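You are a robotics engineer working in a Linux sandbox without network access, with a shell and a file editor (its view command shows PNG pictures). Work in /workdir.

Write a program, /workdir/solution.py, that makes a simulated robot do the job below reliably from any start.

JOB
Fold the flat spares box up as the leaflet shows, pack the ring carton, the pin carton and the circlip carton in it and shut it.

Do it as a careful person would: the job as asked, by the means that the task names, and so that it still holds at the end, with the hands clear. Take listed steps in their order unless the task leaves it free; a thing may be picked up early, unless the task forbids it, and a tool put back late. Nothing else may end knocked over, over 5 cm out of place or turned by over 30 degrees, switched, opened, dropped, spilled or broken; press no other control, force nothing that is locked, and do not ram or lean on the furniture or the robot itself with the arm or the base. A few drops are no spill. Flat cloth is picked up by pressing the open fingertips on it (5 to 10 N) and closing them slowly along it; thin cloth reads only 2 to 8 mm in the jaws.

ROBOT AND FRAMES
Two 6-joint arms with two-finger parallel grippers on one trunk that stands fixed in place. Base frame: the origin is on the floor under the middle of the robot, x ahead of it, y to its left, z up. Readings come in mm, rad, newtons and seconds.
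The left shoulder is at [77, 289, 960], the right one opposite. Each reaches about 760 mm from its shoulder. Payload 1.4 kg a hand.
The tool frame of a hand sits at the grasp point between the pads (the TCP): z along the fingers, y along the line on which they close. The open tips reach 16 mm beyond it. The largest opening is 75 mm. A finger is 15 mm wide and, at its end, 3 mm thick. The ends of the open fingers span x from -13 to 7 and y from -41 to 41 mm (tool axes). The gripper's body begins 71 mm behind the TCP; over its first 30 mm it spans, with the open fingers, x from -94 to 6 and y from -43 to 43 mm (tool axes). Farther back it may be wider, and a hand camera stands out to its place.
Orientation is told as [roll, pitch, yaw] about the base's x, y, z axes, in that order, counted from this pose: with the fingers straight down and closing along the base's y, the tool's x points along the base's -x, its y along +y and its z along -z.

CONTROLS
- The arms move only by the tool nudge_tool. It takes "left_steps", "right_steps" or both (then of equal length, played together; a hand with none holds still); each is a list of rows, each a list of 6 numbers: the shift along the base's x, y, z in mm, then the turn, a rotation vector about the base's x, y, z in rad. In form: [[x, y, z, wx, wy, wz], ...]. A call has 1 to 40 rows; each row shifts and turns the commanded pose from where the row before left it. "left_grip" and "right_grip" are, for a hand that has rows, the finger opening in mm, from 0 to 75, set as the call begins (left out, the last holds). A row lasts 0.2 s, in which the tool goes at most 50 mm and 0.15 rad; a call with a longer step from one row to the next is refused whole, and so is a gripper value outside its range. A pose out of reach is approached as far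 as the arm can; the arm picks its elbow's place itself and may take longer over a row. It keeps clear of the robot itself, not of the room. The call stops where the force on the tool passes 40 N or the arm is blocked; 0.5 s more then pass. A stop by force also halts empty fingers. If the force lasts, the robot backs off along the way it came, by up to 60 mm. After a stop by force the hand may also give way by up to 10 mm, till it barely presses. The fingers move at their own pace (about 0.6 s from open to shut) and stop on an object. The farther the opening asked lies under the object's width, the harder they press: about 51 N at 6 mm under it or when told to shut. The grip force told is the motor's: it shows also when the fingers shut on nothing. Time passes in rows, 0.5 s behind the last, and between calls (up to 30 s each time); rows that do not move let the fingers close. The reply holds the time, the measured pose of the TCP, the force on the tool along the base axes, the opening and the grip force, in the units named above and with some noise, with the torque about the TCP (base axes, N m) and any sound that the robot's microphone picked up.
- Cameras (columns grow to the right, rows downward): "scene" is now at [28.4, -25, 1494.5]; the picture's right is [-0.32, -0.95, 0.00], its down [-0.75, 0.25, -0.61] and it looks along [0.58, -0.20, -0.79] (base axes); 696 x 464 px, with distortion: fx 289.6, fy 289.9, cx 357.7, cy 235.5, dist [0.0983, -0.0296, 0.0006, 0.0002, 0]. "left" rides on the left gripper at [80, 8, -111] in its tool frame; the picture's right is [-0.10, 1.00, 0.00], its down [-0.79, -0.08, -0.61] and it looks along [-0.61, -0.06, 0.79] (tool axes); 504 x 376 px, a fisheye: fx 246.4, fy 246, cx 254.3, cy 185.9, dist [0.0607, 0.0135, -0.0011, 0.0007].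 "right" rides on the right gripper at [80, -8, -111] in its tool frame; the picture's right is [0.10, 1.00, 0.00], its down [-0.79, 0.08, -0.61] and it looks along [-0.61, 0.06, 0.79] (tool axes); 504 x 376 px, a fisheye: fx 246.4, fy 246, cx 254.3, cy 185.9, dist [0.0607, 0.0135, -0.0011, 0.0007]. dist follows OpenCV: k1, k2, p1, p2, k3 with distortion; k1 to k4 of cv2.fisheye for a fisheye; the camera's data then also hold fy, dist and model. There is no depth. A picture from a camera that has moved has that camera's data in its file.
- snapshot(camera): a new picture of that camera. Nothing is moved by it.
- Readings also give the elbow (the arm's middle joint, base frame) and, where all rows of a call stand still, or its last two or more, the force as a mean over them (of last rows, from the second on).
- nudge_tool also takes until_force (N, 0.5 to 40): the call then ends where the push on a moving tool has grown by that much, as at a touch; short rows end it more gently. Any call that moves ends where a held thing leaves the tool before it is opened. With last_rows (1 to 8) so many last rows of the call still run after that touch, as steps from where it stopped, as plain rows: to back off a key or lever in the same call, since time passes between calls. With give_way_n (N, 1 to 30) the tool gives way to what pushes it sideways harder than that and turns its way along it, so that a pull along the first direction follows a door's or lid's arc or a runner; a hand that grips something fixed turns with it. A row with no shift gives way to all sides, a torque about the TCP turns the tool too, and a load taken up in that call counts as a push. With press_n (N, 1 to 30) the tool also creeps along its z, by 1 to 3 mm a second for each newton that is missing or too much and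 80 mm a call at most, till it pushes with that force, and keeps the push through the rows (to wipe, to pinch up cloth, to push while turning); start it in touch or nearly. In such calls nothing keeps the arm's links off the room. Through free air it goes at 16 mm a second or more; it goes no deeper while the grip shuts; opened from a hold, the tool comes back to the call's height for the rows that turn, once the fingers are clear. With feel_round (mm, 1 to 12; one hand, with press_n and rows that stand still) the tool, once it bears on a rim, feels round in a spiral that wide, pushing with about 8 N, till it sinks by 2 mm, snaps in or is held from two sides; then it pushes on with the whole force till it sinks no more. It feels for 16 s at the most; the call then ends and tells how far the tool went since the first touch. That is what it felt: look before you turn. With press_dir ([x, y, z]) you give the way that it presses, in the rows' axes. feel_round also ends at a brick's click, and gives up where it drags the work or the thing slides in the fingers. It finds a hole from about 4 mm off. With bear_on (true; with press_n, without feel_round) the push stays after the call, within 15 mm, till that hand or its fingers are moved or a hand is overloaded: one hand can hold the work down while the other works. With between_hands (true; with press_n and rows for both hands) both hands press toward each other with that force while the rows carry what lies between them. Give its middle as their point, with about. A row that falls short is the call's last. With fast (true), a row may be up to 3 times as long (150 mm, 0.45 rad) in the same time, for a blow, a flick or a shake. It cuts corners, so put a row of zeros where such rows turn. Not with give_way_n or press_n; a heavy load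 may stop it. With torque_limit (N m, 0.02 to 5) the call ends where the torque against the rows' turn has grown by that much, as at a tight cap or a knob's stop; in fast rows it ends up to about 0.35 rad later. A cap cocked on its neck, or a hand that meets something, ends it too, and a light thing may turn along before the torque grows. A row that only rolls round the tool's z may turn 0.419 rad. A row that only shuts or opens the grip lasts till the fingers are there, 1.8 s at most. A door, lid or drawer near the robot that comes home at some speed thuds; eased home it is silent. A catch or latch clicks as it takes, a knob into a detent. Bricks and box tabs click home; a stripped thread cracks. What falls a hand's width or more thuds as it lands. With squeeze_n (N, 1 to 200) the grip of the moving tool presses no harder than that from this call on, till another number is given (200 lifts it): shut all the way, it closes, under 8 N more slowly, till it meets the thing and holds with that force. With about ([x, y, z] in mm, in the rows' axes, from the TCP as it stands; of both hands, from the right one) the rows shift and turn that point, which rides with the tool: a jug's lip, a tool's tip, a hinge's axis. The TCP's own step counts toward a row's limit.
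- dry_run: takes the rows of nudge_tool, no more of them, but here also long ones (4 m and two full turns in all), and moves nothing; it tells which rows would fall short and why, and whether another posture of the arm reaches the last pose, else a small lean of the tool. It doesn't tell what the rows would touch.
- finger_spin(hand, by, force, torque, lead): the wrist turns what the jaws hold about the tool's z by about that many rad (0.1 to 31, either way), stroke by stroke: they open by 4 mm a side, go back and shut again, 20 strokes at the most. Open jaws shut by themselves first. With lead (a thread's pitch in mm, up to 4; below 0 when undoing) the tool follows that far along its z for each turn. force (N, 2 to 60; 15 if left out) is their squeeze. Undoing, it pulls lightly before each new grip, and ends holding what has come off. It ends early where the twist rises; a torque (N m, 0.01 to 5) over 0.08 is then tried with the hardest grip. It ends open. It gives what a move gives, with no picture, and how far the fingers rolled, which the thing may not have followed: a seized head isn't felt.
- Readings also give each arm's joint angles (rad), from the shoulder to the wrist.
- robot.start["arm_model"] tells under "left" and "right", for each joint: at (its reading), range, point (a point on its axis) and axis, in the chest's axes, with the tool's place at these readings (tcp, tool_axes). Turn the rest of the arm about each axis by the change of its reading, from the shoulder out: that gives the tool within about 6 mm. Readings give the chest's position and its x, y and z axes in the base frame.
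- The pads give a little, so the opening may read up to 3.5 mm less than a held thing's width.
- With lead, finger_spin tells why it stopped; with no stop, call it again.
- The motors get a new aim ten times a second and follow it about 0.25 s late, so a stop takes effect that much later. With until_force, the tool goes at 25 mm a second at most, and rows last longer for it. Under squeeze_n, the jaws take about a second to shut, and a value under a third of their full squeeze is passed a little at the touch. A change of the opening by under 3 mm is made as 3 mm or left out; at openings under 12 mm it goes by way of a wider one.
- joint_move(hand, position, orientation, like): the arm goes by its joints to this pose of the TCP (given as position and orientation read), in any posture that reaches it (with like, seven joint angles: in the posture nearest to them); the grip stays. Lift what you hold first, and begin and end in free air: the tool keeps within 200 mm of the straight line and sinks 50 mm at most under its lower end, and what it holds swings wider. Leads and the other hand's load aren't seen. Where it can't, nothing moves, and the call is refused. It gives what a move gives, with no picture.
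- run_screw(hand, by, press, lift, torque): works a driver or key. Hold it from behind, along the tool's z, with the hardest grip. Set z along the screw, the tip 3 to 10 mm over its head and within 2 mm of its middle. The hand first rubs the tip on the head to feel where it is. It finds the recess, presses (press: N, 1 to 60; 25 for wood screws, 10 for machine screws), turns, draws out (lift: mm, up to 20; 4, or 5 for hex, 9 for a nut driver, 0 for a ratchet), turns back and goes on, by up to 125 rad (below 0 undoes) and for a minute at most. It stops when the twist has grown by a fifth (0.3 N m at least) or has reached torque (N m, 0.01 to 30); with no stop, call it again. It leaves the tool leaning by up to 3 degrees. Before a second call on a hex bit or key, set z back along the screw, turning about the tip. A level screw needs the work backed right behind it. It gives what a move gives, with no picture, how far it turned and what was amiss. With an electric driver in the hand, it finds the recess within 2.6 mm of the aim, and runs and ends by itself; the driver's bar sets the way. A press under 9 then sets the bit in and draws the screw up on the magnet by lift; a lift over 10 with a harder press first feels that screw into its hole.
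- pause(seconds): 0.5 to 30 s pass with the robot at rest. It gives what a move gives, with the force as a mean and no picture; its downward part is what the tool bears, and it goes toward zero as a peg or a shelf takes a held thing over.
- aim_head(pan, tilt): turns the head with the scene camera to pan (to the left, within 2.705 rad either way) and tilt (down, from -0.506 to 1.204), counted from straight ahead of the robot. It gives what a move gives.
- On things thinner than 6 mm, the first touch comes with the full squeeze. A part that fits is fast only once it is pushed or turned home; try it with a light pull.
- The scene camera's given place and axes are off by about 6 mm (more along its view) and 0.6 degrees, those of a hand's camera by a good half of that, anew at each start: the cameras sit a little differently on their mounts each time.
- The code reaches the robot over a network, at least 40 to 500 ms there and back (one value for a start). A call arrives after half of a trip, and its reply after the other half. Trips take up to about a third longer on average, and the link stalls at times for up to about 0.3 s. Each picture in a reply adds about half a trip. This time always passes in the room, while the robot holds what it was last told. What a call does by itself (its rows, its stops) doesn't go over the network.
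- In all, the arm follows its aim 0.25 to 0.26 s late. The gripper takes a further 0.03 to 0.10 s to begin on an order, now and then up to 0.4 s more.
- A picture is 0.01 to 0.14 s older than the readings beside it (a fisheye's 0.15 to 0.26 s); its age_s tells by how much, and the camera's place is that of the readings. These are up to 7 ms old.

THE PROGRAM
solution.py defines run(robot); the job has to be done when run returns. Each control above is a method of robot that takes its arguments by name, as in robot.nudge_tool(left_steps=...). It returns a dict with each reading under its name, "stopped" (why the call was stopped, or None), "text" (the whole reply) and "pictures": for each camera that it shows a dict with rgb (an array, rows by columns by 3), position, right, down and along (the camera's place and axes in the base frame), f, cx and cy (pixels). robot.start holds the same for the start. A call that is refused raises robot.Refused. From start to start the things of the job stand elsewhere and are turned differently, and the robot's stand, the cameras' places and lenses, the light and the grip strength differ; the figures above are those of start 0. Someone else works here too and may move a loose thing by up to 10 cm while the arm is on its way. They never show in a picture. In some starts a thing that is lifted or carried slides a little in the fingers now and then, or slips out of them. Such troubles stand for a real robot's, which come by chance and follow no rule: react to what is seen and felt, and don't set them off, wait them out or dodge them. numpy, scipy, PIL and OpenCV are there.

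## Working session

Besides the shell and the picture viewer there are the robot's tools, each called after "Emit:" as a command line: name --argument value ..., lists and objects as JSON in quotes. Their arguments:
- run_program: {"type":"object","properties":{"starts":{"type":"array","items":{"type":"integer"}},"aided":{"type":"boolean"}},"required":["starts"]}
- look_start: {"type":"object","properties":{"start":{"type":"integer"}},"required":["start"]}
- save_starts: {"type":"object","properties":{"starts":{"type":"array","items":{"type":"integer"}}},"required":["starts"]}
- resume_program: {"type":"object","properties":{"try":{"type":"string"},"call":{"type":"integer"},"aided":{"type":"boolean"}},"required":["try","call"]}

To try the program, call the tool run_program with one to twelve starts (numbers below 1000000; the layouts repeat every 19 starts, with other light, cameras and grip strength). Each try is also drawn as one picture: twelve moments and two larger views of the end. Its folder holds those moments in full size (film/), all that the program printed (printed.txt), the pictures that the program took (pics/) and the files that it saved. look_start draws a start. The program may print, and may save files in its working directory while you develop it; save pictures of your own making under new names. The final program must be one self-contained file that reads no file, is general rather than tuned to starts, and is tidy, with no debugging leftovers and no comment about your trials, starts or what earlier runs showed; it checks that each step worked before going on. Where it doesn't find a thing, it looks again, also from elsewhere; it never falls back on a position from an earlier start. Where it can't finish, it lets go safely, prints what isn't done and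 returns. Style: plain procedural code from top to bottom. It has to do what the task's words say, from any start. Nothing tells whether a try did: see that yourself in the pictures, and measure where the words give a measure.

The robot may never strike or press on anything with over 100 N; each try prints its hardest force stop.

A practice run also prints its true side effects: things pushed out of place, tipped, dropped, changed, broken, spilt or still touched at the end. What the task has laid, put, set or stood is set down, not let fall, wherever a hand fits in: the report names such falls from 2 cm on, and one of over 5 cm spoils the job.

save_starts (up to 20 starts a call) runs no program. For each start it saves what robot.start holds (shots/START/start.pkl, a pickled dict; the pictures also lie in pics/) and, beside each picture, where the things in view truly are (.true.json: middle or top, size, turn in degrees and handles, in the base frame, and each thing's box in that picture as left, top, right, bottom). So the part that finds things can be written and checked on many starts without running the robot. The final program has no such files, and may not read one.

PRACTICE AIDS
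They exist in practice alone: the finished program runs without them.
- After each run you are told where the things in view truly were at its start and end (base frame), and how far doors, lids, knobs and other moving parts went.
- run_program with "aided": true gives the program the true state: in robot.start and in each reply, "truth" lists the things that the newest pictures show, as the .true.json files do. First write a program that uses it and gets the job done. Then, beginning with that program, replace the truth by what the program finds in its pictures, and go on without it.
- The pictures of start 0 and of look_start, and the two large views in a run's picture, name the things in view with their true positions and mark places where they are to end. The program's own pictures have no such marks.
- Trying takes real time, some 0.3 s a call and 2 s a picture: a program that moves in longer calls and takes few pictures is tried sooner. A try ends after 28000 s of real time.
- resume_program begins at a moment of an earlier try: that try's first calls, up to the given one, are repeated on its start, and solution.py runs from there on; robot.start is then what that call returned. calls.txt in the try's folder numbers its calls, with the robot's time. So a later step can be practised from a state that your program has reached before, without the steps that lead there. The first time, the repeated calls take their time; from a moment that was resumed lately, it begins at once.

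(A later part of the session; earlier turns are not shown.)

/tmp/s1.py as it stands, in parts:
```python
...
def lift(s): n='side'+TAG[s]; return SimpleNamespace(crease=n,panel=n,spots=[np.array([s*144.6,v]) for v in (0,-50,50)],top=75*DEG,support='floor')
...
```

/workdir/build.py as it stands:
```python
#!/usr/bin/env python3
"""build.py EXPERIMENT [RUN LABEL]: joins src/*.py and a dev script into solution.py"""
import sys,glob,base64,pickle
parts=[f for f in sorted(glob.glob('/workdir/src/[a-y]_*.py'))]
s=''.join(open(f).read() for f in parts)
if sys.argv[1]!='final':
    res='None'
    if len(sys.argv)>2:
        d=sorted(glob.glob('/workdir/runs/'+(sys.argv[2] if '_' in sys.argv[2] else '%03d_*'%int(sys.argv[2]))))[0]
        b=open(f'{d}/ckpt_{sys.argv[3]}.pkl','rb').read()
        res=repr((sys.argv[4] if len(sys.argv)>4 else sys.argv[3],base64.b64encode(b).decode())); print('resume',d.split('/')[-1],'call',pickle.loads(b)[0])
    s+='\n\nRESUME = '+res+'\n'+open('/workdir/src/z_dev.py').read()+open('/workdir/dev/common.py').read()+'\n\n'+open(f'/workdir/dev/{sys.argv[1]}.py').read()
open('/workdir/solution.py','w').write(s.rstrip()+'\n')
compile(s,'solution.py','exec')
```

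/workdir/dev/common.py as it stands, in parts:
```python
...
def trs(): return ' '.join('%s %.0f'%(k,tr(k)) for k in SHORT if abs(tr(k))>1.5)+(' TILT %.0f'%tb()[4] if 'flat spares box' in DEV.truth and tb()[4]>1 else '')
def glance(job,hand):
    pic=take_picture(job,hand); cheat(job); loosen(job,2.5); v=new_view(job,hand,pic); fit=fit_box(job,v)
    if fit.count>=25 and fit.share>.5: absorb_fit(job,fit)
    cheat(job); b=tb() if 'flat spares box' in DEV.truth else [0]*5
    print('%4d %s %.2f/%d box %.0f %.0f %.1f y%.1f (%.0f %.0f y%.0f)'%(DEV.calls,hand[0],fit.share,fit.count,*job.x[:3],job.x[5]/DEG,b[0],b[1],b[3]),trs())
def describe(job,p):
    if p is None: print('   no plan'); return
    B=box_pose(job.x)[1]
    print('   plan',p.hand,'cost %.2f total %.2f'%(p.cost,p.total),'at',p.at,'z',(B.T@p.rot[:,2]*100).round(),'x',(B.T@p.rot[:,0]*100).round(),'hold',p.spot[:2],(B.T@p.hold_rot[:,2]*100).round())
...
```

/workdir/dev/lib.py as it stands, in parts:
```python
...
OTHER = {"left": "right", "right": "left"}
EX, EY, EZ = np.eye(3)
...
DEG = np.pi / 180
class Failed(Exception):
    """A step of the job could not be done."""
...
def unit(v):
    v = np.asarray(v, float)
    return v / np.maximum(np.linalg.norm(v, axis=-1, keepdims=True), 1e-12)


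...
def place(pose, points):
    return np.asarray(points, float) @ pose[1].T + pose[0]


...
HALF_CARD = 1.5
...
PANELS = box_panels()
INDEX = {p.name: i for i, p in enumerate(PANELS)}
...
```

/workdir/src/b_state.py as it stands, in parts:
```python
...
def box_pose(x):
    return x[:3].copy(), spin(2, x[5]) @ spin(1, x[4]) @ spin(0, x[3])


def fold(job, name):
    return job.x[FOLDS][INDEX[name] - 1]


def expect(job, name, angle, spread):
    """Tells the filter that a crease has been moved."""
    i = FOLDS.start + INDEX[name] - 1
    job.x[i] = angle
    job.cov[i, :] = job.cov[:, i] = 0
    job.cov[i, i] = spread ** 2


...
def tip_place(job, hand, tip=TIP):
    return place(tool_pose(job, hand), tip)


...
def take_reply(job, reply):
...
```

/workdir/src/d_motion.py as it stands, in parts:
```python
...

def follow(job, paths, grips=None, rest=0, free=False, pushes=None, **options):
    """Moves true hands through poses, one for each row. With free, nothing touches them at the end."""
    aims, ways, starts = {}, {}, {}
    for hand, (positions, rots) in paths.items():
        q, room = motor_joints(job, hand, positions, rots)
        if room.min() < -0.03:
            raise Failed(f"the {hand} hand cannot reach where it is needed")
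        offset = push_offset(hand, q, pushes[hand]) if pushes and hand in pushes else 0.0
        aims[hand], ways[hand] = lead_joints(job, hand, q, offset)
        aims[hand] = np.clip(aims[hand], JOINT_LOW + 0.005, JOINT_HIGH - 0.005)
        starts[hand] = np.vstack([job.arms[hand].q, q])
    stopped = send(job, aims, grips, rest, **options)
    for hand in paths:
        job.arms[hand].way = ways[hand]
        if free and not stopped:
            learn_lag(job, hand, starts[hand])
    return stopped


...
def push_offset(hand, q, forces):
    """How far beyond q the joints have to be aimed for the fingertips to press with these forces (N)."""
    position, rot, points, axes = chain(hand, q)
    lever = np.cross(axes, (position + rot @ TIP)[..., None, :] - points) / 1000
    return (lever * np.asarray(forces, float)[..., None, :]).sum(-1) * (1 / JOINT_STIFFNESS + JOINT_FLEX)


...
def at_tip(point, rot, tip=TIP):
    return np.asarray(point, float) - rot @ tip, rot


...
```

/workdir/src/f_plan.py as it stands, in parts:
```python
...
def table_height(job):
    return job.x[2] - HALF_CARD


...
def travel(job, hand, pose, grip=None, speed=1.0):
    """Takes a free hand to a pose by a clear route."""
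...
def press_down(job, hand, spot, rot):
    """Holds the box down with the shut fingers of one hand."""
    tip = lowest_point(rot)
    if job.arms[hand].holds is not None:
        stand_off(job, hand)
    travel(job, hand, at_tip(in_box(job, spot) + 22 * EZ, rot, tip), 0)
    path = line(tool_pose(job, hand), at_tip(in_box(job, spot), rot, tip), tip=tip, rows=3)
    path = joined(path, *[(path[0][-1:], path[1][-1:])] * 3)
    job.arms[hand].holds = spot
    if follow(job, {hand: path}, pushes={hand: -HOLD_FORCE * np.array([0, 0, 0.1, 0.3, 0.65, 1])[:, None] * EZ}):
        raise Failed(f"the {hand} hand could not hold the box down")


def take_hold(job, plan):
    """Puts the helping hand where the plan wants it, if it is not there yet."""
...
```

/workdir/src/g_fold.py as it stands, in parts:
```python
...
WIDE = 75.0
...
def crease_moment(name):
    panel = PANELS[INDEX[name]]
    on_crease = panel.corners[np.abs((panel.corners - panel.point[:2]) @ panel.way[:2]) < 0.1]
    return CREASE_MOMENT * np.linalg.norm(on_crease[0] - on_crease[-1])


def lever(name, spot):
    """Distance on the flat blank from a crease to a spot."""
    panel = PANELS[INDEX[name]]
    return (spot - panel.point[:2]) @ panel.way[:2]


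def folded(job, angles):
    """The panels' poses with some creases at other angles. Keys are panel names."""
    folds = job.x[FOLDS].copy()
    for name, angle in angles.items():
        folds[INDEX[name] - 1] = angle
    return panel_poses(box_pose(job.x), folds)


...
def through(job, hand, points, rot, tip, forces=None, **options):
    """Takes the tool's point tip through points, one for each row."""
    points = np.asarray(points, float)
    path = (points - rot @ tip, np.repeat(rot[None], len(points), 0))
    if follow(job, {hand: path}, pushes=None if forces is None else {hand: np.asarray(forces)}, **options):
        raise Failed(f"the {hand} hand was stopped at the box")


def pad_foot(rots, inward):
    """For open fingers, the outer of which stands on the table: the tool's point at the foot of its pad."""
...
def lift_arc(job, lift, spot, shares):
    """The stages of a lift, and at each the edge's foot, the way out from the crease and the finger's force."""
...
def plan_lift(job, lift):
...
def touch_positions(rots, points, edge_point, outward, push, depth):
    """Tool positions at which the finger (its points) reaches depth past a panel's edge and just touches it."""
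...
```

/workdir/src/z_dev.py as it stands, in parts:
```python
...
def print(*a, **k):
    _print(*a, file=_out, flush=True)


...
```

```bash
cd /workdir && cat src/g_fold.py src/z_dev.py dev/common.py dev/x4.py
```

```text
# ---------------------------------------------------------------- bending creases

CREASE_MOMENT = 0.92  # N mm for each mm of crease, while it yields
WIDE = 75.0
KEPT_SHARE = 0.58     # of the angle at which a crease is held for some seconds


def crease_moment(name):
    panel = PANELS[INDEX[name]]
    on_crease = panel.corners[np.abs((panel.corners - panel.point[:2]) @ panel.way[:2]) < 0.1]
    return CREASE_MOMENT * np.linalg.norm(on_crease[0] - on_crease[-1])


def lever(name, spot):
    """Distance on the flat blank from a crease to a spot."""
    panel = PANELS[INDEX[name]]
    return (spot - panel.point[:2]) @ panel.way[:2]


def folded(job, angles):
    """The panels' poses with some creases at other angles. Keys are panel names."""
    folds = job.x[FOLDS].copy()
    for name, angle in angles.items():
        folds[INDEX[name] - 1] = angle
    return panel_poses(box_pose(job.x), folds)


def tool_choices(toward, tilts, leans, twists, sift=True):
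    """Rotations whose fingertips tilt toward a heading and lean across it (degrees)."""
    tilt, lean, twist = grid_points(tilts, leans, twists).T * DEG
    rots = spin(2, toward) @ spin(1, -tilt) @ spin(0, lean) @ spin(2, twist) @ DOWN
    return rots[rots[:, 2, 2] < -0.62] if sift else rots


def heading_of(way):
    return np.arctan2(way[1], way[0])


def through(job, hand, points, rot, tip, forces=None, **options):
    """Takes the tool's point tip through points, one for each row."""
    points = np.asarray(points, float)
    path = (points - rot @ tip, np.repeat(rot[None], len(points), 0))
    if follow(job, {hand: path}, pushes=None if forces is None else {hand: np.asarray(forces)}, **options):
        raise Failed(f"the {hand} hand was stopped at the box")


def pad_foot(rots, inward):
    """For open fingers, the outer of which stands on the table: the tool's point at the foot of its pad."""
    sides = -np.sign(rots[:, :, 1] @ inward)
    points = np.einsum("nij,nkj->nki", rots, claw_points(WIDE, [1]) * np.stack([1 + 0 * sides, sides, 1 + 0 * sides], 1)[:, None])
    heights = points[..., 2] - points[..., 2].min(1, keepdims=True)
    rows = np.arange(len(rots))
    pick = np.where(heights <= 2.5, points @ inward, -np.inf).argmax(1)
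    return np.einsum("nji,nj->ni", rots, points[rows, pick] - heights[rows, pick, None] * EZ)


def lift_arc(job, lift, spot, shares):
    """The stages of a lift, and at each the edge's foot, the way out from the crease and the finger's force."""
    start = fold(job, lift.crease)
    angles = start + (lift.top - start) * np.asarray(shares, float)
    stages = [folded(job, {lift.crease: angle}) for angle in angles]
    points = np.array([place(poses[INDEX[lift.panel]], [*spot, -HALF_CARD]) for poses in stages])
    axes = np.array([poses[INDEX[lift.crease]][1] for poses in stages])
    ways = axes @ PANELS[INDEX[lift.crease]].way
    need = crease_moment(lift.crease) / lever(lift.crease, spot)
    bending = np.interp(angles - start, [0, 0.2, 0.6], [0, 1, 1.25])
    return stages, points, ways, need * bending[:, None] * axes[..., 2] - (1.8 + 1.9 * need) * ways


def plan_lift(job, lift):
    options = []
    for spot in lift.spots:
        stages, points, ways, forces = lift_arc(job, lift, spot, [0, 0, 0.2, 0.6, 1])
        points[0], forces[0] = points[0] + 10 * ways[0] + 20 * EZ, 0
        askew = np.repeat([0, -10, 10], 88) * DEG
        choices = np.concatenate([tool_choices(heading_of(-ways[0]) + a, [5, 11, 18, 26], np.arange(-45, 46, 9), [90, 270], False)
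                                  for a in askew[::88]])
        tips = pad_foot(choices, -ways[0])
        rots = np.repeat(choices[:, None], len(points), 1)
        positions = points - np.einsum("nkij,nj->nki", rots, tips)
        for hand in HANDS:
            rated = path_costs(job, hand, positions, rots, WIDE, stages, forces, [lift.panel])
            rated.costs += 0.3 * (askew[rated.keep] != 0) + 2 * (1 + choices[rated.keep, 2, 2])
            options += [SimpleNamespace(hand=hand, cost=rated.costs[i], balls=rated.balls[i], aimed=rated.aimed[i],
                                        rot=choices[rated.keep[i]], tip=tips[rated.keep[i]], at=spot,
                                        points=points[1:], forces=forces[1:]) for i in best_few(rated, 5)]
    return pair_up(job, options, lift.support, stages[1:])


def meet_edge(job, plan, foot, out, thrust):
    """Sets the outer fingertip down beside an edge and slides it home. Returns where it is, from foot."""
    hand, rot, tip = plan.hand, plan.rot, plan.tip
    through(job, hand, [foot + 7 * out + up * EZ for up in (12, 5, 0, 0)], rot, tip, np.outer([0, 0, -1, -3], EZ), rest=1)
    level = (tip_place(job, hand, tip) - foot)[2]
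    if level < -6:
        points = [foot + a * out - 7 * EZ for a in (12, 8, 4, 0, 0)]
        forces = np.outer([0, 0, 0.1, 0.2, 0.35], thrust)
    else:
        points = [foot + a * out + level * EZ for a in (7, 5, 2, 0, 0, 0, 0)]
        forces = np.outer([0, 0.15, 0.3, 0.45, 0.7, 0.9, 1], thrust) - np.outer([5, 5, 5, 5, 5, 5, 3], EZ)
    through(job, hand, points, rot, tip, forces, rest=1)
    print('      level %.1f' % level, end='')
    return tip_place(job, hand, tip) - foot


def lift_edge(job, lift):
    """Pushes the pad of an open finger against an edge that lies on the table and carries it up by friction."""
    plan = plan_lift(job, lift)
    describe(job, plan)
    hand, rot, tip = plan.hand, plan.rot, plan.tip
    take_hold(job, plan)
    shares = np.linspace(0, 1, 15) ** 1.3
    _, points, ways, _ = lift_arc(job, lift, plan.at, shares)
    travel(job, hand, at_tip(points[0] + 10 * ways[0] + 20 * EZ, rot, tip), WIDE)
    glance(job, hand)
    _, points, ways, forces = lift_arc(job, lift, plan.at, shares)
    out = unit(ways[0] * [1, 1, 0])
    foot = np.r_[points[0, :2], table_height(job)]
    miss = meet_edge(job, plan, foot, out, forces[0])
    print(' contact out %.1f up %.1f' % (miss @ out, miss[2]))
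    if miss @ out > -12:
        through(job, hand, points + miss, rot, tip, forces, rest=3)
        short = tip_place(job, hand, tip) - points[-1] - miss
        print('      lifted', lift.crease, 'miss radial %.1f' % (short @ ways[-1]), 'all', short, trs())
    here = tip_place(job, hand, tip)
    away = points[len(points) // 2] + miss + 10 * out
    away[2] = max(here[2], points[-1, 2]) + 6
    through(job, hand, [here + (away - here) * s for s in (0, 0.15, 0.4, 0.7, 1)], rot, tip,
            np.outer([0.5, 0.1, 0, 0, 0], forces[-1]), free=True)
    expect(job, lift.crease, 0.45 * lift.top, 12 * DEG)
    glance(job, hand)


def touch_positions(rots, points, edge_point, outward, push, depth):
    """Tool positions at which the finger (its points) reaches depth past a panel's edge and just touches it."""
    along = np.cross(outward, push)
    axis = rots[..., 2] - (rots[..., 2] @ along)[:, None] * along
    inward = np.where((axis @ push < 0)[:, None], unit(axis), -outward)
    sideways = np.cross(along, -inward)
    cloud = turned(rots, points)
    deep, lead = np.einsum("cnj,cj->cn", cloud, inward), np.einsum("cnj,cj->cn", cloud, sideways)
    deepest = deep.max(1)
    counted = deep > deepest[:, None] - depth
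    lead = np.where(counted, lead, -np.inf)
    near = np.exp((lead - lead.max(1, keepdims=True)) / 0.7)
    middle = (near * (cloud @ along)).sum(1) / near.sum(1)
    return (edge_point + inward * (depth - deepest)[:, None] - sideways * (lead.max(1) + HALF_CARD)[:, None]
            - along * middle[:, None])


def stroke_stages(job, stroke, count):
    """The panels' poses at even steps of a stroke, and the size of its push at each."""
    angles = np.array([list(key.values()) for key in stroke.keys])
    length = np.r_[0, np.cumsum(np.abs(np.diff(angles, axis=0)).max(1) + 1e-6)]
    steps = np.linspace(0, length[-1], count)
    stages = [folded(job, {name: np.interp(s, length, angles[:, k]) for k, name in enumerate(stroke.keys[0])})
              for s in steps]
    return stages, np.interp(steps, length, stroke.pushes)


def stroke_path(job, stroke, spot, rots, points, stages, sizes):
    """Tool positions and forces (candidate, stage) of a push on a panel."""
    positions, forces = [], []
    for poses, size in zip(stages, sizes):
        origin, axes = poses[INDEX[stroke.panel]]
        outward, push = axes @ stroke.outward, axes[:, 2]
        position = touch_positions(rots, points, place((origin, axes), [*spot, 0]), outward, push, stroke.depth)
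        low = position[:, 2] + turned(rots, points[points[:, 2] == 16])[..., 2].min(1) - table_height(job)
        positions.append(position + np.maximum(4 - low, 0)[:, None] * EZ)
        slant = -(rots[..., 2] @ push) / np.maximum(-(rots[..., 2] @ outward) - 0.15, 0.01)
        forces.append(size * (push - np.clip(slant + 0.3, 0, stroke.thrust)[:, None] * outward))
    return np.stack(positions, 1), np.stack(forces, 1)


def entry_shift(stroke, stages, rots):
    """From where the finger first touches to where it waits, clear of the panel."""
    push = stages[0][INDEX[stroke.panel]][1][:, 2]
    across = push - (rots[..., 2] @ push)[..., None] * rots[..., 2]
    return -9 * unit(across * [1, 1, 0])


def plan_stroke(job, stroke):
    stages, sizes = stroke_stages(job, stroke, 5)
    normals = np.array([poses[INDEX[stroke.panel]][1][:, 2] for poses in stages])
    choices = tool_choices(heading_of(normals.sum(0)), np.arange(-42, 43, 14), np.arange(-42, 43, 14), np.arange(0, 360, 30))
    points = claw_points(0)[::3]
    options = []
    for spot in stroke.spots:
        contacts = np.array([place(poses[INDEX[stroke.panel]], [*spot, 0]) for poses in stages])
        for hand in HANDS:
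            near = choices[motor_joints(job, hand, contacts[2] - choices @ TIP, choices)[1] > -0.15]
            if len(near) == 0:
                continue
            positions, forces = stroke_path(job, stroke, spot, near, points, stages, sizes)
            waiting = positions[:, :1] + entry_shift(stroke, stages, near)[:, None] + 25 * EZ
            rated = path_costs(job, hand, np.concatenate([waiting, positions], 1),
                               np.repeat(near[:, None], len(stages) + 1, 1), 0, stages[:1] + stages,
                               np.concatenate([0 * waiting, forces], 1), [stroke.panel], FINGER_SIDE != 0)
            near, positions, forces = near[rated.keep], positions[rated.keep], forces[rated.keep]
            reach = np.linalg.norm(positions + (near @ TIP)[:, None] - contacts, axis=-1)
            rated.costs += (1.5 * (1 + near[:, 2, 2]) + 0.12 * ((reach / stroke.depth - 1) ** 2).sum(1)
                            + 2 * np.maximum(-(near[:, :, 2] @ normals[:2].T) - 0.85, 0).sum(1))
            options += [SimpleNamespace(hand=hand, cost=rated.costs[i], balls=rated.balls[i], aimed=rated.aimed[i],
                                        rot=near[i], at=spot, points=contacts, forces=forces[i])
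                        for i in best_few(rated, 6)]
    return pair_up(job, options, stroke.support, stages)


def play_stroke(job, stroke):
    """Pushes a panel round with the shut fingers, holds it till the crease has set, and lets it come back."""
    plan = plan_stroke(job, stroke)
    describe(job, plan)
    hand, rot, origin = plan.hand, plan.rot, np.zeros(3)
    take_hold(job, plan)
    for last in (False, True):
        stages, sizes = stroke_stages(job, stroke, stroke.rows)
        positions, forces = (a[0] for a in stroke_path(job, stroke, plan.at, rot[None], claw_points(0), stages, sizes))
        waiting = positions[0] + entry_shift(stroke, stages, rot)
        if not last:
            travel(job, hand, (waiting + 25 * EZ, rot), 0)
            glance(job, hand)
    pushes = np.array([poses[INDEX[stroke.panel]][1][:, 2] for poses in stages])
    forces *= np.minimum(np.arange(1, len(stages) + 1) / 3, 1)[:, None]
    through(job, hand, [waiting + 22 * EZ, waiting + 12 * EZ, waiting + 4 * EZ, waiting, *positions], rot, origin,
            np.vstack([np.zeros((4, 3)), forces]), rest=1)
    extra = 0.0
    for _ in range(3):
        short = (positions[-1] - tool_pose(job, hand)[0]) @ pushes[-1]
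        print('      stroke', stroke.panel, hand, 'short %.1f' % short, 'miss', (tool_pose(job, hand)[0] - positions[-1]) @ box_pose(job.x)[1], 'extra %.1f' % extra, trs())
        if short < 1.5 or extra >= stroke.extra:
            break
        extra = min(extra + 0.2 * short + 0.2, stroke.extra)
        through(job, hand, positions[-1:], rot, origin, forces[-1:] + extra * pushes[-1], rest=1)
    take_reply(job, job.robot.pause(seconds=3))
    print('      held', trs())
    back = np.arange(len(stages) - 2, int(stroke.back * len(stages)) - 1, -1)
    fading = sizes[-1] * np.linspace(0.7, -0.3, len(back)).clip(0)
    leaving = positions[back[-1]] - 5 * pushes[back[-1]] * [1, 1, 0]
    through(job, hand, [*positions[back], leaving, leaving + 12 * EZ, leaving + 26 * EZ], rot, origin,
            np.vstack([fading[:, None] * pushes[back], np.zeros((3, 3))]), free=True)
    glance(job, hand)


# ---------------------------------------------------------------- DEV HARNESS
import pickle, copy, base64, time, traceback
np.set_printoptions(precision=1, suppress=True, linewidth=200)
DEV = SimpleNamespace(calls=0, log=[], truth={}, views=[], npic=0)


_out = open('out.txt', 'w')
_print = print


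def print(*a, **k):
    _print(*a, file=_out, flush=True)


class Proxy:
    def __init__(self, robot):
        self._r = robot
        self.start = robot.start
        self.Refused = robot.Refused

    def __getattr__(self, name):
        f = getattr(self._r, name)

        def call(**kw):
            DEV.calls += 1
            r = f(**kw)
            if name == 'snapshot':
                DEV.truth = {}
            for t in r.get('truth', []) or []:
                DEV.truth[t['name'].replace('flat spares box ', '')] = t
            DEV.log.append((DEV.calls, name, kw, {k: v for k, v in r.items() if k != 'pictures'}))
            if name != 'snapshot':
                extra = [l for l in r['text'].split('\n') if not l.startswith(('clock', 'left_', 'right_', 'chest', 'head pan', 'left joints', 'right joints', 'stops so far'))]
                if extra:
                    print('   [%d]' % DEV.calls, ' | '.join(extra)[:260])
            return r
        return call


TRUE_NAMES = ['left side', 'left front ear', 'left back ear', 'right side', 'right front ear', 'right back ear', 'front wall', 'wall top', 'inner wall', 'back wall', 'lid', 'lid flap', 'left lid wing', 'right lid wing']
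SHORT = ['s-', 'fe-', 'be-', 's+', 'fe+', 'be+', 'fr', 'rim', 'in', 'bk', 'lid', 'flp', 'w-', 'w+']


def frozen(job):
    return {k: copy.deepcopy(v) for k, v in vars(job).items() if k not in ('robot', 'reply')}


def show(job, label=''):
    t = DEV.truth
    s = '%4d %-14s' % (DEV.calls, label)
    s += ' box %.0f %.0f %.1f y%.1f' % (*job.x[:3], job.x[5] / DEG)
    if 'flat spares box' in t:
        b = t['flat spares box']
        s += ' (%.0f %.0f %.0f y%.0f t%.0f)' % (*b['centre'], b['yaw'], b['tilt'])
    for n, k, a in zip(TRUE_NAMES, SHORT, job.x[FOLDS] / DEG):
        tr = t.get(n, {}).get('now')
        if abs(a) > 1 or (tr and abs(tr) > 1):
            s += ' %s %.0f' % (k, a) + ('/%.0f' % tr if tr is not None else '')
    print(s)


_new_view = new_view


def new_view(job, name, picture):
    ok, buf = cv2.imencode('.png', picture['rgb'])
    DEV.views.append((DEV.calls, name, {k: v for k, v in picture.items() if k != 'rgb'}, buf, frozen(job), dict(DEV.truth)))
    return _new_view(job, name, picture)


def ckpt(job, label):
    pickle.dump((DEV.calls, frozen(job)), open('ckpt_%s.pkl' % label, 'wb'))
    print('--- %s at call %d, clock %.0f' % (label, DEV.calls, job.reply.get('clock', 0)))


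def dev_job(robot):
    robot = Proxy(robot)
    if RESUME is None:
        return new_job(robot), None
    label, blob = RESUME
    DEV.calls, state = pickle.loads(base64.b64decode(blob))
    return SimpleNamespace(robot=robot, reply=robot.start, **state), label


def run(robot):
    job, label = dev_job(robot)
    try:
        for name, step in DEV_STEPS:
            if label is not None and name != label:
                continue
            label = None
            ckpt(job, name)
            step(job)
        ckpt(job, 'end')
    except Exception:
        print(traceback.format_exc(limit=-4))
    finally:
        pickle.dump((DEV.log, DEV.views), open('log.pkl', 'wb'))
def tipbox(job,h,T=TIP): return local(box_pose(job.x),tip_place(job,h,T))
def tr(name): return DEV.truth.get(TRUE_NAMES[SHORT.index(name)],{}).get('now',np.nan)
def tb(): return DEV.truth['flat spares box']['centre']+[DEV.truth['flat spares box']['yaw'],DEV.truth['flat spares box']['tilt']]
def wait(job,s): take_reply(job,job.robot.pause(seconds=s))
def cheat(job):
    for n,k in zip(TRUE_NAMES,PANELS[1:]):
        t=DEV.truth.get(n,{}).get('now')
        if t is not None: expect(job,k.name,t*DEG,1*DEG)
def trs(): return ' '.join('%s %.0f'%(k,tr(k)) for k in SHORT if abs(tr(k))>1.5)+(' TILT %.0f'%tb()[4] if 'flat spares box' in DEV.truth and tb()[4]>1 else '')
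def glance(job,hand):
    pic=take_picture(job,hand); cheat(job); loosen(job,2.5); v=new_view(job,hand,pic); fit=fit_box(job,v)
    if fit.count>=25 and fit.share>.5: absorb_fit(job,fit)
    cheat(job); b=tb() if 'flat spares box' in DEV.truth else [0]*5
    print('%4d %s %.2f/%d box %.0f %.0f %.1f y%.1f (%.0f %.0f y%.0f)'%(DEV.calls,hand[0],fit.share,fit.count,*job.x[:3],job.x[5]/DEG,b[0],b[1],b[3]),trs())
def describe(job,p):
    if p is None: print('   no plan'); return
    B=box_pose(job.x)[1]
    print('   plan',p.hand,'cost %.2f total %.2f'%(p.cost,p.total),'at',p.at,'z',(B.T@p.rot[:,2]*100).round(),'x',(B.T@p.rot[:,0]*100).round(),'hold',p.spot[:2],(B.T@p.hold_rot[:,2]*100).round())
def known(job):
    job.leaflet=(unit([1,0,-.25]),unit([1,0,-.25])@[job.x[0]+250,0,740]); job.random=np.random.default_rng(0); job.variety=0
    for c,n,kw,r in DEV.log+[(0,0,0,job.robot.start)]:
        for t in r.get('truth',[]) or []:
            if 'carton' in t['name'] and t['name'] not in job.obstacles: job.obstacles[t['name']]=(np.array(t['centre']),np.hypot(*t['size'][:2])/2)
def sides(job):
    known(job)
    for s in (-1,1):
        name='side'+TAG[s]; spots=[np.array([s*144.6,v]) for v in (0,-45,45)]
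        for k in range(2):
            lift_edge(job,SimpleNamespace(crease=name,panel=name,spots=spots,top=78*DEG,support='floor'))
            if fold(job,name)>20*DEG: break
            job.variety=1
        else: raise Failed('lift')
        job.variety=0
        play_stroke(job,SimpleNamespace(panel=name,keys=[{name:fold(job,name)},{name:140*DEG}],pushes=[3,3.4],spots=spots,outward=s*EX,depth=11,rows=18,thrust=2.2,extra=2,back=.25,support='floor'))
def ears(job):
    for end,sv in (('front',-1),('back',1)):
        for s in (-1,1):
            name=end+' ear'+TAG[s]; wall='side'+TAG[s]; top=150*DEG
            if fold(job,wall)<65*DEG: raise Failed('wall')
            for k in range(2):
                w=fold(job,wall); now=fold(job,name)
                keys=[{name:now,wall:w},{name:now+20*DEG,wall:max(w,92*DEG) if now<40*DEG else w},{name:max(90*DEG,now+25*DEG),wall:w},{name:top,wall:w-15*DEG}]
                play_stroke(job,SimpleNamespace(panel=name,keys=keys,pushes=[1.2]*4,spots=[np.array([s*142.5,sv*(68.3+33)])],outward=s*EX,depth=14,rows=18,thrust=0,extra=1,back=.3,support='floor'))
                if fold(job,name)>74*DEG: break
                top+=10*DEG
DEV_STEPS=[('survey',survey),('sides',sides),('ears',ears)]
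```

```bash
cd /workdir && cat src/c_vision.py; ls runs | tail -20; ls pics | head -80
```

```text
# ---------------------------------------------------------------- seeing the box

SHELF = grid_points(np.linspace(20, 165, 4), np.linspace(-420, 420, 9), [860, 900])


def take_picture(job, name):
    return job.robot.snapshot(camera=name)["pictures"][name]


def colour_maps(picture):
    """Warmth (log of red over blue) and log brightness."""
    rgb = cv2.GaussianBlur(picture["rgb"].astype(np.float32), (0, 0), 0.7) + 6
    return np.log(rgb[..., 0] / rgb[..., 2]), np.log(rgb.mean(2))


def sample(image, pixels, beyond=np.nan):
    pixels = np.asarray(pixels, np.float32)
    flat = pixels.reshape(-1, pixels.shape[-2], 2) if pixels.ndim > 2 else pixels[None]
    if flat.size == 0:
        return np.zeros(pixels.shape[:-1], np.float32)
    values = cv2.remap(image, flat, None, cv2.INTER_LINEAR, borderMode=cv2.BORDER_CONSTANT, borderValue=beyond)
    return values.reshape(pixels.shape[:-1] + image.shape[2:])


def robot_mask(job, name, picture, camera):
    """1 where the robot may hide the scene, or the lens gives no picture."""
    mask = np.zeros(picture["rgb"].shape[:2], np.uint8)
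    shapes = [SHELF] if name == "scene" else []
    for hand in HANDS:
        parts = arm_shapes(job, hand)
        shapes += parts[:3] if hand == name else parts
    for points in shapes:
        points = points[unit(local(camera, points))[:, 2] > (0.3 if name == "scene" else 0.05)]
        if len(points) > 2:
            cv2.fillConvexPoly(mask, cv2.convexHull(project(picture, camera, points).round().astype(np.int32)), 1)
    if name != "scene":
        rows, columns = np.indices(mask.shape)
        mask[np.hypot(columns - picture["cx"], rows - picture["cy"]) > 1.13 * picture["f"]] = 1
    size = 5 if name == "scene" else 9
    return cv2.dilate(mask, np.ones((size, size), np.uint8)).astype(np.float32)


def new_view(job, name, picture):
    camera, slope = camera_state(job, name, picture)
    warmth, light = colour_maps(picture)
    return SimpleNamespace(name=name, picture=picture, camera=camera, slope=slope, warmth=warmth, light=light,
                           mask=robot_mask(job, name, picture, camera), card=None)


def shifted_camera(camera, change):
    return camera[0] + change[:3], turn(change[3:]) @ camera[1]


def visible_edges(view, camera, poses, chosen=None):
    """Where the panels' edges lie in the picture, and whether card or background lies beyond them."""
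    pick = np.arange(len(EDGES.panel)) if chosen is None else np.flatnonzero(chosen[EDGES.panel])
    panel, crease = EDGES.panel[pick], EDGES.crease[pick]
    rots = np.array([p[1] for p in poses])[panel]
    points = np.array([p[0] for p in poses])[panel] + np.einsum("nij,nj->ni", rots, EDGES.at[pick])
    outward = np.einsum("nij,nj->ni", rots, EDGES.normal[pick])
    along = np.cross(rots[..., 2], outward)
    ray = unit(points - camera[0])
    facing = -(ray * rots[..., 2]).sum(1)
    across = unit(np.cross(along, ray))
    across *= np.sign((across * outward).sum(1))[:, None]
    points = points + HALF_CARD * np.where(crease[:, None], across, rots[..., 2] * np.sign(facing)[:, None])
    pixels = project(view.picture, camera, points)
    gradient = np.stack([project(view.picture, camera, points + e) - pixels for e in np.eye(3)], -1)
    normal = unit(np.einsum("nij,nj->ni", gradient, along)[:, ::-1] * [1, -1])
    scale = np.einsum("ni,nij,nj->n", normal, gradient, across)
    normal *= np.sign(scale)[:, None]
    scale = np.maximum(np.abs(scale), 0.05)
    rows = np.arange(len(pick))
    depths = ray_depths(poses, camera[0], points - across * 1.0, 1.0)
    depths[panel, rows] = np.inf
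    distance = np.linalg.norm(points - camera[0], axis=1)
    seen = depths.min(0) > 1 - 5 / distance
    depths = ray_depths(poses, camera[0], points + across * (1.5 + 2.5 / scale)[:, None])
    depths[panel, rows] = np.inf
    backed = np.isfinite(depths.min(0))
    seen &= ~(backed & (crease | (depths.min(0) < 1 + 7 / distance)))
    seen &= (sample(view.mask, pixels, 1.0) < 0.5) & (local(camera, points)[:, 2] > 20)
    seen &= np.abs(facing) * scale * 35 > 3
    return SimpleNamespace(panel=panel[seen], points=points[seen], pixels=pixels[seen], normal=normal[seen],
                           scale=scale[seen], backed=backed[seen],
                           gradient=np.einsum("ni,nij->nj", normal, gradient)[seen])


def card_warmth(view, edges):
    inside = sample(view.warmth, edges.pixels - 5 * edges.normal)
    inside = inside[np.isfinite(inside)]
    return float(np.clip(np.percentile(inside, 75), 0.22, 0.75)) if len(inside) > 10 else 0.45


def edge_strength(view, edges, reach):
    """How much each place along the edges' normals looks like the edge of card."""
    offsets = np.arange(-reach - 2.5, reach + 2.6, 0.5)
    pixels = edges.pixels[:, None] + edges.normal[:, None] * offsets[:, None]
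    warmth, light = sample(view.warmth, pixels), sample(view.light, pixels)
    free = sample(view.mask, pixels, 1.0) < 0.5
    cooler = warmth[:, 3:-7] - warmth[:, 7:-3]
    darker = light[:, 3:-7] - light[:, 7:-3]
    on_card = warmth[:, :-10] > view.card - 0.2
    off_card = warmth[:, 10:] < view.card - 0.17
    silhouette = (np.maximum(cooler, 0) + 0.6 * np.abs(darker)) * np.where(off_card, 1.0, 0.3)
    inner = np.maximum(darker, -0.7 * darker) * np.where(off_card, 0.3, 1.0)
    strength = np.where(edges.backed[:, None], inner, silhouette) * (on_card & free[:, :-10] & free[:, 10:])
    return offsets[5:-5], np.nan_to_num(strength)


def strongest(offsets, strength, spread, least):
    """For each profile the offset of the best peak near its middle, and whether there is one."""
    padded = np.pad(strength, ((0, 0), (2, 2)))
    peaks = (strength >= padded[:, 1:-3]) & (strength >= padded[:, 3:-1]) & (strength > least)
    score = peaks * np.minimum(strength, 0.35) * np.exp(-0.5 * (offsets / spread[:, None]) ** 2)
    best = score.argmax(1)
    rows = np.arange(len(best))
    near = np.stack([padded[rows, best + k] for k in range(5)], 1)
    near = np.maximum(near - 0.5 * near[:, 2:3], 1e-9)
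    return offsets[best] + 0.5 * (near @ np.arange(-2, 3)) / near.sum(1), score[rows, best] > 0.1 * least


def edge_slopes(edges, camera, poses):
    """Pixels by which each edge moves outward for a unit change of box pose, creases and camera pose."""
    g = edges.gradient
    origin, rot = poses[0]
    yaw = unit(rot[:, 0] * [1, 1, 0])
    axes = np.array([yaw, np.cross(EZ, yaw), EZ])
    pivots = np.array([place(pose, p.point) for pose, p in zip(poses[1:], PANELS[1:])])
    creases = np.array([pose[1] @ p.axis for pose, p in zip(poses[1:], PANELS[1:])])
    folds = np.einsum("nkj,nj->nk", np.cross(creases, edges.points[:, None] - pivots), g) * MOVED_BY[edges.panel]
    return np.hstack([g, np.cross(edges.points - origin, g) @ axes.T, folds,
                      -g, -np.cross(edges.points - camera[0], g)])


def fit_box(job, view):
    """Fits the box's edges to one picture. Returns the fit; absorb_fit takes it into the filter."""
    slope = np.vstack([np.eye(len(job.x))[:20], view.slope])
    jitter = [0.3] * 3 + [0.0005 if view.name == "scene" else 0.0012] * 3
    prior = slope @ job.cov @ slope.T + np.diag(np.r_[[1e-12] * 20, np.square(jitter)])
    weight = np.linalg.inv(prior)
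    change, posterior, share, count = np.zeros(26), prior, 0.0, 0
    for shrink in (1.0, 0.7, 0.5, 0.3, 0.18, 0.1, 0.05, 0.0, 0.0):
        state = job.x[:20] + change[:20]
        camera = shifted_camera(view.camera, change[20:])
        poses = panel_poses(box_pose(state), state[FOLDS])
        edges = visible_edges(view, camera, poses)
        if len(edges.panel) < 8:
            break
        view.card = card_warmth(view, edges)
        slopes = edge_slopes(edges, camera, poses)
        noise = np.hypot(0.45, 0.5 * edges.scale)
        doubt = np.sqrt(np.maximum(np.einsum("ni,ij,nj->n", slopes, shrink ** 2 * prior + posterior * (shrink < 1),
                                             slopes), 0))
        spread = np.minimum(np.hypot(doubt, 1.5 * noise), 22)
        found, ok = strongest(*edge_strength(view, edges, np.ceil(2.2 * spread.max())), spread, 0.05)
        step = np.zeros(26)
        for width in (1.5, 1.0, 0.6, 0.4):
            miss = found - slopes @ step
            tolerance = np.hypot(width * np.minimum(doubt, 22), 1.3 * noise)
            trust = ok * np.where(edges.backed, 0.5, 1.0) / (1 + (miss / tolerance) ** 2) ** 2
            trust = trust / (2.0 * np.hypot(noise, 0.25 * shrink * doubt)) ** 2
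            posterior = np.linalg.inv(weight + slopes.T @ (slopes * trust[:, None]))
            step = posterior @ (slopes.T @ (trust * found) - weight @ change)
        change = change + step
        good = ok & (np.abs(found - slopes @ step) < 2.5 * noise)
        count, share = int(good.sum()), good[~edges.backed].sum() / max((~edges.backed).sum(), 1)
    return SimpleNamespace(slope=slope, prior=prior, change=change, posterior=posterior, share=share, count=count)


def absorb_fit(job, fit):
    absorb(job, fit.slope, fit.prior, fit.change, fit.posterior)


def finger_outline(opening):
    """Points on the fingers' outline as their own camera sees it, with the edges' directions and outsides."""
    rows = []
    for side in (1, -1):
        for z in np.arange(13.0, -10, -2):
            back, front = (np.interp(-z, -FINGER[:, 0], FINGER[:, k]) for k in (1, 2))
            thick = 3 + 0.05 * (16 - z) + 0.003 * (16 - z) ** 2
            rows.append([back, side * opening / 2, z, 0.8, 0, 1, 0, -side, 0])
            rows.append([front, side * (opening / 2 + thick), z, -0.08, -side * 0.15, 1, 0, side, 0])
        for y in (1.0, 1.4, 1.8):
            rows.append([6, side * (opening / 2 + y), 16, 0, 1, 0, 0, 0, 1])
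    rows = np.array(rows)
    return rows[:, :3], rows[:, 3:6], rows[:, 6:]


def fit_fingers(job, hand, picture):
    """Finds how the hand's camera sits on its mount from where it sees the open fingers."""
    points, along, away = finger_outline(job.arms[hand].opening)
    light = np.exp(colour_maps(picture)[1])
    slope = np.eye(len(job.x))[ARM[hand]][-6:]
    prior = slope @ job.cov @ slope.T
    weight = np.linalg.inv(prior)
    change = np.zeros(6)
    for spread in (7.0, 5.0, 3.0, 2.0, 1.5, 1.5):
        camera = shifted_camera(camera_mount(job, hand), change)
        pixels = project(picture, camera, points)
        gradient = np.stack([project(picture, camera, points + e) - pixels for e in np.eye(3)], -1)
        normal = unit(np.einsum("nij,nj->ni", gradient, along)[:, ::-1] * [1, -1])
        normal *= np.sign(np.einsum("ni,nij,nj->n", normal, gradient, away))[:, None]
        g = np.einsum("ni,nij->nj", normal, gradient)
        offsets = np.arange(-2.5 * spread - 1, 2.5 * spread + 1.1, 0.5)
        profile = sample(light, pixels[:, None] + normal[:, None] * offsets[:, None])
        rise = (profile[:, 4:] - profile[:, :-4]) / 150 * (profile[:, :-4] < 120)
        found, ok = strongest(offsets[2:-2], np.nan_to_num(rise), np.full(len(points), spread), 0.1)
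        slopes = np.hstack([-g, -np.cross(points - camera[0], g)])
        step = np.zeros(6)
        for tolerance in (spread, spread / 2):
            trust = ok / (1 + ((found - slopes @ step) / tolerance) ** 2) ** 2 / 0.8 ** 2
            posterior = np.linalg.inv(weight + slopes.T @ (slopes * trust[:, None]))
            step = posterior @ (slopes.T @ (trust * found) - weight @ change)
        change = change + step
    share = (ok & (np.abs(found) < 1.2)).mean()
    if share > 0.7:
        absorb(job, slope, prior, change, posterior)
    return share > 0.7


def table_map(view, origin, size, step, image, height):
    """An image of the view laid on the level plane at height; rows run along x and columns along y."""
    x, y = np.meshgrid(origin[0] + step * np.arange(size[0]), origin[1] + step * np.arange(size[1]), indexing="ij")
    points = np.stack([x, y, np.full(x.shape, height)], -1)
    pixels = project(view.picture, view.camera, points)
    seen = (sample(view.mask, pixels, 1.0) < 0.5) & (unit(local(view.camera, points))[..., 2] > 0.35)
    return np.nan_to_num(sample(image, pixels, 0.0)), seen


def find_blank(job, view):
    """Searches the whole table for the flat blank. Returns how well it matches, and x, y and yaw."""
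    step, half = 5.0, 66
    origin = np.array([100.0, -500.0]) - half * step
    size = (140 + 2 * half, 210 + 2 * half)
    warmth, seen = table_map(view, origin, size, step, view.warmth, job.x[2])
    light = table_map(view, origin, size, step, view.light, job.x[2])[0]
    grey = np.median(view.warmth)
    card = np.clip((warmth - grey - 0.22) / 0.1, -1, 1)
    card = np.where(light < np.median(view.light) - 0.45, -1, card) * seen
    best = (-1.0, 0, 0, 0)
    for yaw in np.arange(0, 360, 4) * DEG:
        shape = np.zeros((2 * half + 1,) * 2, np.uint8)
        for panel in PANELS:
            corners = panel.corners @ spin(2, yaw)[:2, :2].T / step + half
            cv2.fillConvexPoly(shape, (corners[:, ::-1] * 16).round().astype(np.int32), 1, shift=4)
        ring = cv2.dilate(shape, np.ones((11, 11), np.uint8)) - shape
        pattern = (shape / shape.sum() - ring / ring.sum()).astype(np.float32) / 2
        _, score, _, (j, i) = cv2.minMaxLoc(cv2.matchTemplate(card.astype(np.float32), pattern, cv2.TM_CCORR))
        best = max(best, (score, *(origin + step * (np.array([i, j]) + half)), yaw))
    return best


016_start4
017_start4
018_start4
019_start4
020_start4
021_start4
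022_start4
023_start4
024_start4
025_start4
026_start13
026_start2
026_start4
026_start6
027_start4
028_start2
028_start4
028_start6
029_start2
030_start2
m1.png
tops.png
```

View /workdir/start0/pics/000_scene.png

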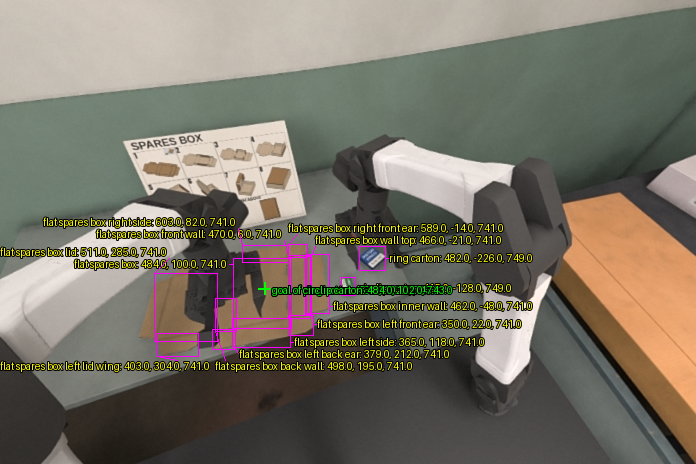

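```bash
cd /workdir && python3 - <<'EOF'
import re
s=open('src/g_fold.py').read()
a=s.index('def through('); b=s.index('def pad_foot(')
s=s[:a]+'''def through(job, hand, points, rot, tip, forces=None, brace=None, **options):
    """Takes the tool's point tip through points, one for each row, while the holding hand bears the forces brace."""
    points = np.asarray(points, float)
    path = (points - rot @ tip, np.repeat(rot[None], len(points), 0))
    helper, beside = job.arms[OTHER[hand]], {}
    if brace is not None and helper.holds is not None:
        level = np.asarray(brace) * [-0.6, -0.6, 0]
        beside[OTHER[hand]] = helper.hold_aim + push_offset(OTHER[hand], helper.q, level[:, None])[:, 0]
    if follow(job, {hand: path}, pushes=None if forces is None else {hand: np.asarray(forces)}, beside=beside, **options):
        raise Failed(f"the {hand} hand was stopped at the box")


'''+s[b:]
a=s.index('def lift_arc('); b=s.index('def plan_lift(')
s=s[:a]+'''def lift_arc(job, lift, spot, angles):
    """The stages of a lift, and at each the edge's foot, the ways out from and round the crease, and the force."""
    rises = np.asarray(angles, float)
    stages = [folded(job, {lift.crease: fold(job, lift.crease) + rise}) for rise in rises]
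    points = np.array([place(poses[INDEX[lift.panel]], [*spot, -HALF_CARD]) for poses in stages])
    axes = np.array([poses[INDEX[lift.crease]][1] for poses in stages])
    ways, normals = axes @ PANELS[INDEX[lift.crease]].way, axes[..., 2]
    need = crease_moment(lift.crease) / lever(lift.crease, spot)
    bending = need * np.interp(rises, [0, 0.2, 0.6], [0, 1, 1.2])
    thrust = np.interp(rises, [0.25, 0.9], [2.0 + 1.1 * need, 1.0 + 0.3 * need])
    return SimpleNamespace(stages=stages, points=points, ways=ways, normals=normals,
                           forces=bending[:, None] * normals - thrust[:, None] * ways)


'''+s[b:]
s=s.replace('''        stages, points, ways, forces = lift_arc(job, lift, spot, [0, 0, 0.2, 0.6, 1])
''','''        arc = lift_arc(job, lift, spot, lift.top * np.array([0, 0, 0.2, 0.6, 1]))
        stages, points, ways, forces = arc.stages, arc.points, arc.ways, arc.forces
''').replace('[5, 11, 18, 26]','[8, 14, 20, 27]')
a=s.index('def meet_edge('); b=s.index('def touch_positions(')
s=s[:a]+'''def touch_down(job, hand, point, rot, tip):
    """Lowers a fingertip at a point of the table till it sinks no more. Returns whether it met anything."""
    through(job, hand, [point + up * EZ for up in (13, 8, 4, 1, -2)], rot, tip, rest=1)
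    for depth in (6, 10, 14):
        before = tip_place(job, hand, tip)[2]
        through(job, hand, [point - (depth - 2) * EZ, point - depth * EZ], rot, tip)
        print('      down', depth, (tip_place(job, hand, tip) - point) @ box_pose(job.x)[1])
        if before - tip_place(job, hand, tip)[2] < 1.0 and tip_place(job, hand, tip)[2] > point[2] - depth + 4:
            return True
    return False


def meet_edge(job, plan, foot, out, thrust):
    """Sets the outer fingertip down beside an edge and slides it home. Returns where it is, from foot."""
    hand, rot, tip = plan.hand, plan.rot, plan.tip
    on_table = touch_down(job, hand, foot + 6 * out, rot, tip)
    here = tip_place(job, hand, tip)
    share = np.linspace(0, 1, 11)[1:, None]
    goal = np.r_[foot[:2], here[2] if on_table else foot[2] - 9]
    forces = np.minimum(1.6 * share, 1) * thrust * (1 if on_table else 0.6)
    down = np.interp(share, [0, 0.5, 1], [2.5, 2.5, 1]) * EZ * on_table
    through(job, hand, here + np.minimum(1.6 * share, 1) * (goal - here), rot, tip, forces - down, forces)
    print('      slid', on_table, (tip_place(job, hand, tip) - foot) @ box_pose(job.x)[1])
    return tip_place(job, hand, tip) - foot


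def lift_edge(job, lift):
    """Pushes the pad of an open finger against an edge that lies on the table and carries it up by friction."""
    plan = plan_lift(job, lift)
    describe(job, plan)
    hand, rot, tip = plan.hand, plan.rot, plan.tip
    take_hold(job, plan)
    start = lift_arc(job, lift, plan.at, [0])
    travel(job, hand, at_tip(start.points[0] + 8 * start.ways[0] + 20 * EZ, rot, tip), WIDE)
    glance(job, hand)
    start = lift_arc(job, lift, plan.at, [0])
    out, radius = start.ways[0], lever(lift.crease, plan.at)
    miss = meet_edge(job, plan, np.r_[start.points[0, :2], table_height(job)], unit(out * [1, 1, 0]), start.forces[0])
    miss -= max(miss @ out, 0) * out
    pivot = start.points[0] + miss - radius * out
    angle, extra = 0.0, 0.0
    for _ in range(9):
        goal = min(angle + max(10 / radius, 0.6 * angle), angle + 0.4, lift.top)
        arc = lift_arc(job, lift, plan.at, np.linspace(angle, goal, 6)[1:])
        forces = arc.forces + extra * arc.normals
        through(job, hand, arc.points + miss, rot, tip, forces, forces)
        reach = tip_place(job, hand, tip) - pivot
        angle = max(np.arctan2(reach @ start.normals[0], reach @ out), 0)
        extra = np.clip(extra + 0.12 * (goal - angle) * radius, -1, 4)
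        print('      goal %.0f angle %.0f radial %.1f extra %.1f' % (goal / DEG, angle / DEG, np.hypot(reach @ start.normals[0], reach @ out) - radius, extra), trs())
        if np.hypot(reach @ start.normals[0], reach @ out) < radius - 14 or angle > lift.top - 0.12:
            break
    take_reply(job, job.robot.pause(seconds=1.5))
    here = tip_place(job, hand, tip)
    away = pivot + (0.85 * radius + 6) * out
    away[2] = max(here[2], pivot[2] + 0.7 * radius) + 12
    fading = np.outer([0.5, 0.1, 0, 0, 0], forces[-1])
    through(job, hand, [here + (away - here) * s for s in (0, 0.15, 0.4, 0.7, 1)], rot, tip, fading, fading, free=True)
    expect(job, lift.crease, fold(job, lift.crease) + 0.5 * angle, 12 * DEG)
    glance(job, hand)


'''+s[b:]
s=s.replace('''            np.vstack([np.zeros((4, 3)), forces]), rest=1)''','''            np.vstack([np.zeros((4, 3)), forces]), np.vstack([np.zeros((4, 3)), forces]), rest=1)''')
s=s.replace('''    through(job, hand, [*positions[back], leaving, leaving + 12 * EZ, leaving + 26 * EZ], rot, origin,
            np.vstack([fading[:, None] * pushes[back], np.zeros((3, 3))]), free=True)''','''    fading = np.vstack([fading[:, None] * pushes[back], np.zeros((3, 3))])
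    through(job, hand, [*positions[back], leaving, leaving + 12 * EZ, leaving + 26 * EZ], rot, origin, fading, fading,
            free=True)''')
open('src/g_fold.py','w').write(s)
s=open('src/d_motion.py').read()
s=s.replace('free=False, pushes=None, **options):','free=False, pushes=None, beside=None, **options):').replace('''    aims, ways, starts = {}, {}, {}
''','''    aims, ways, starts = dict(beside or {}), {}, {}
''')
open('src/d_motion.py','w').write(s)
s=open('src/f_plan.py').read()
s=s.replace('''        raise Failed(f"the {hand} hand could not hold the box down")
''','''        raise Failed(f"the {hand} hand could not hold the box down")
    job.arms[hand].hold_aim = job.arms[hand].aim.copy()
''')
open('src/f_plan.py','w').write(s)
EOF
sed -i 's/top=78\*DEG/top=72*DEG/; s/^DEV_STEPS=.*/DEV_STEPS=[("survey",survey),("sides",sides)]/' dev/x4.py; ./build.py x4
```

```text
(no output)
```

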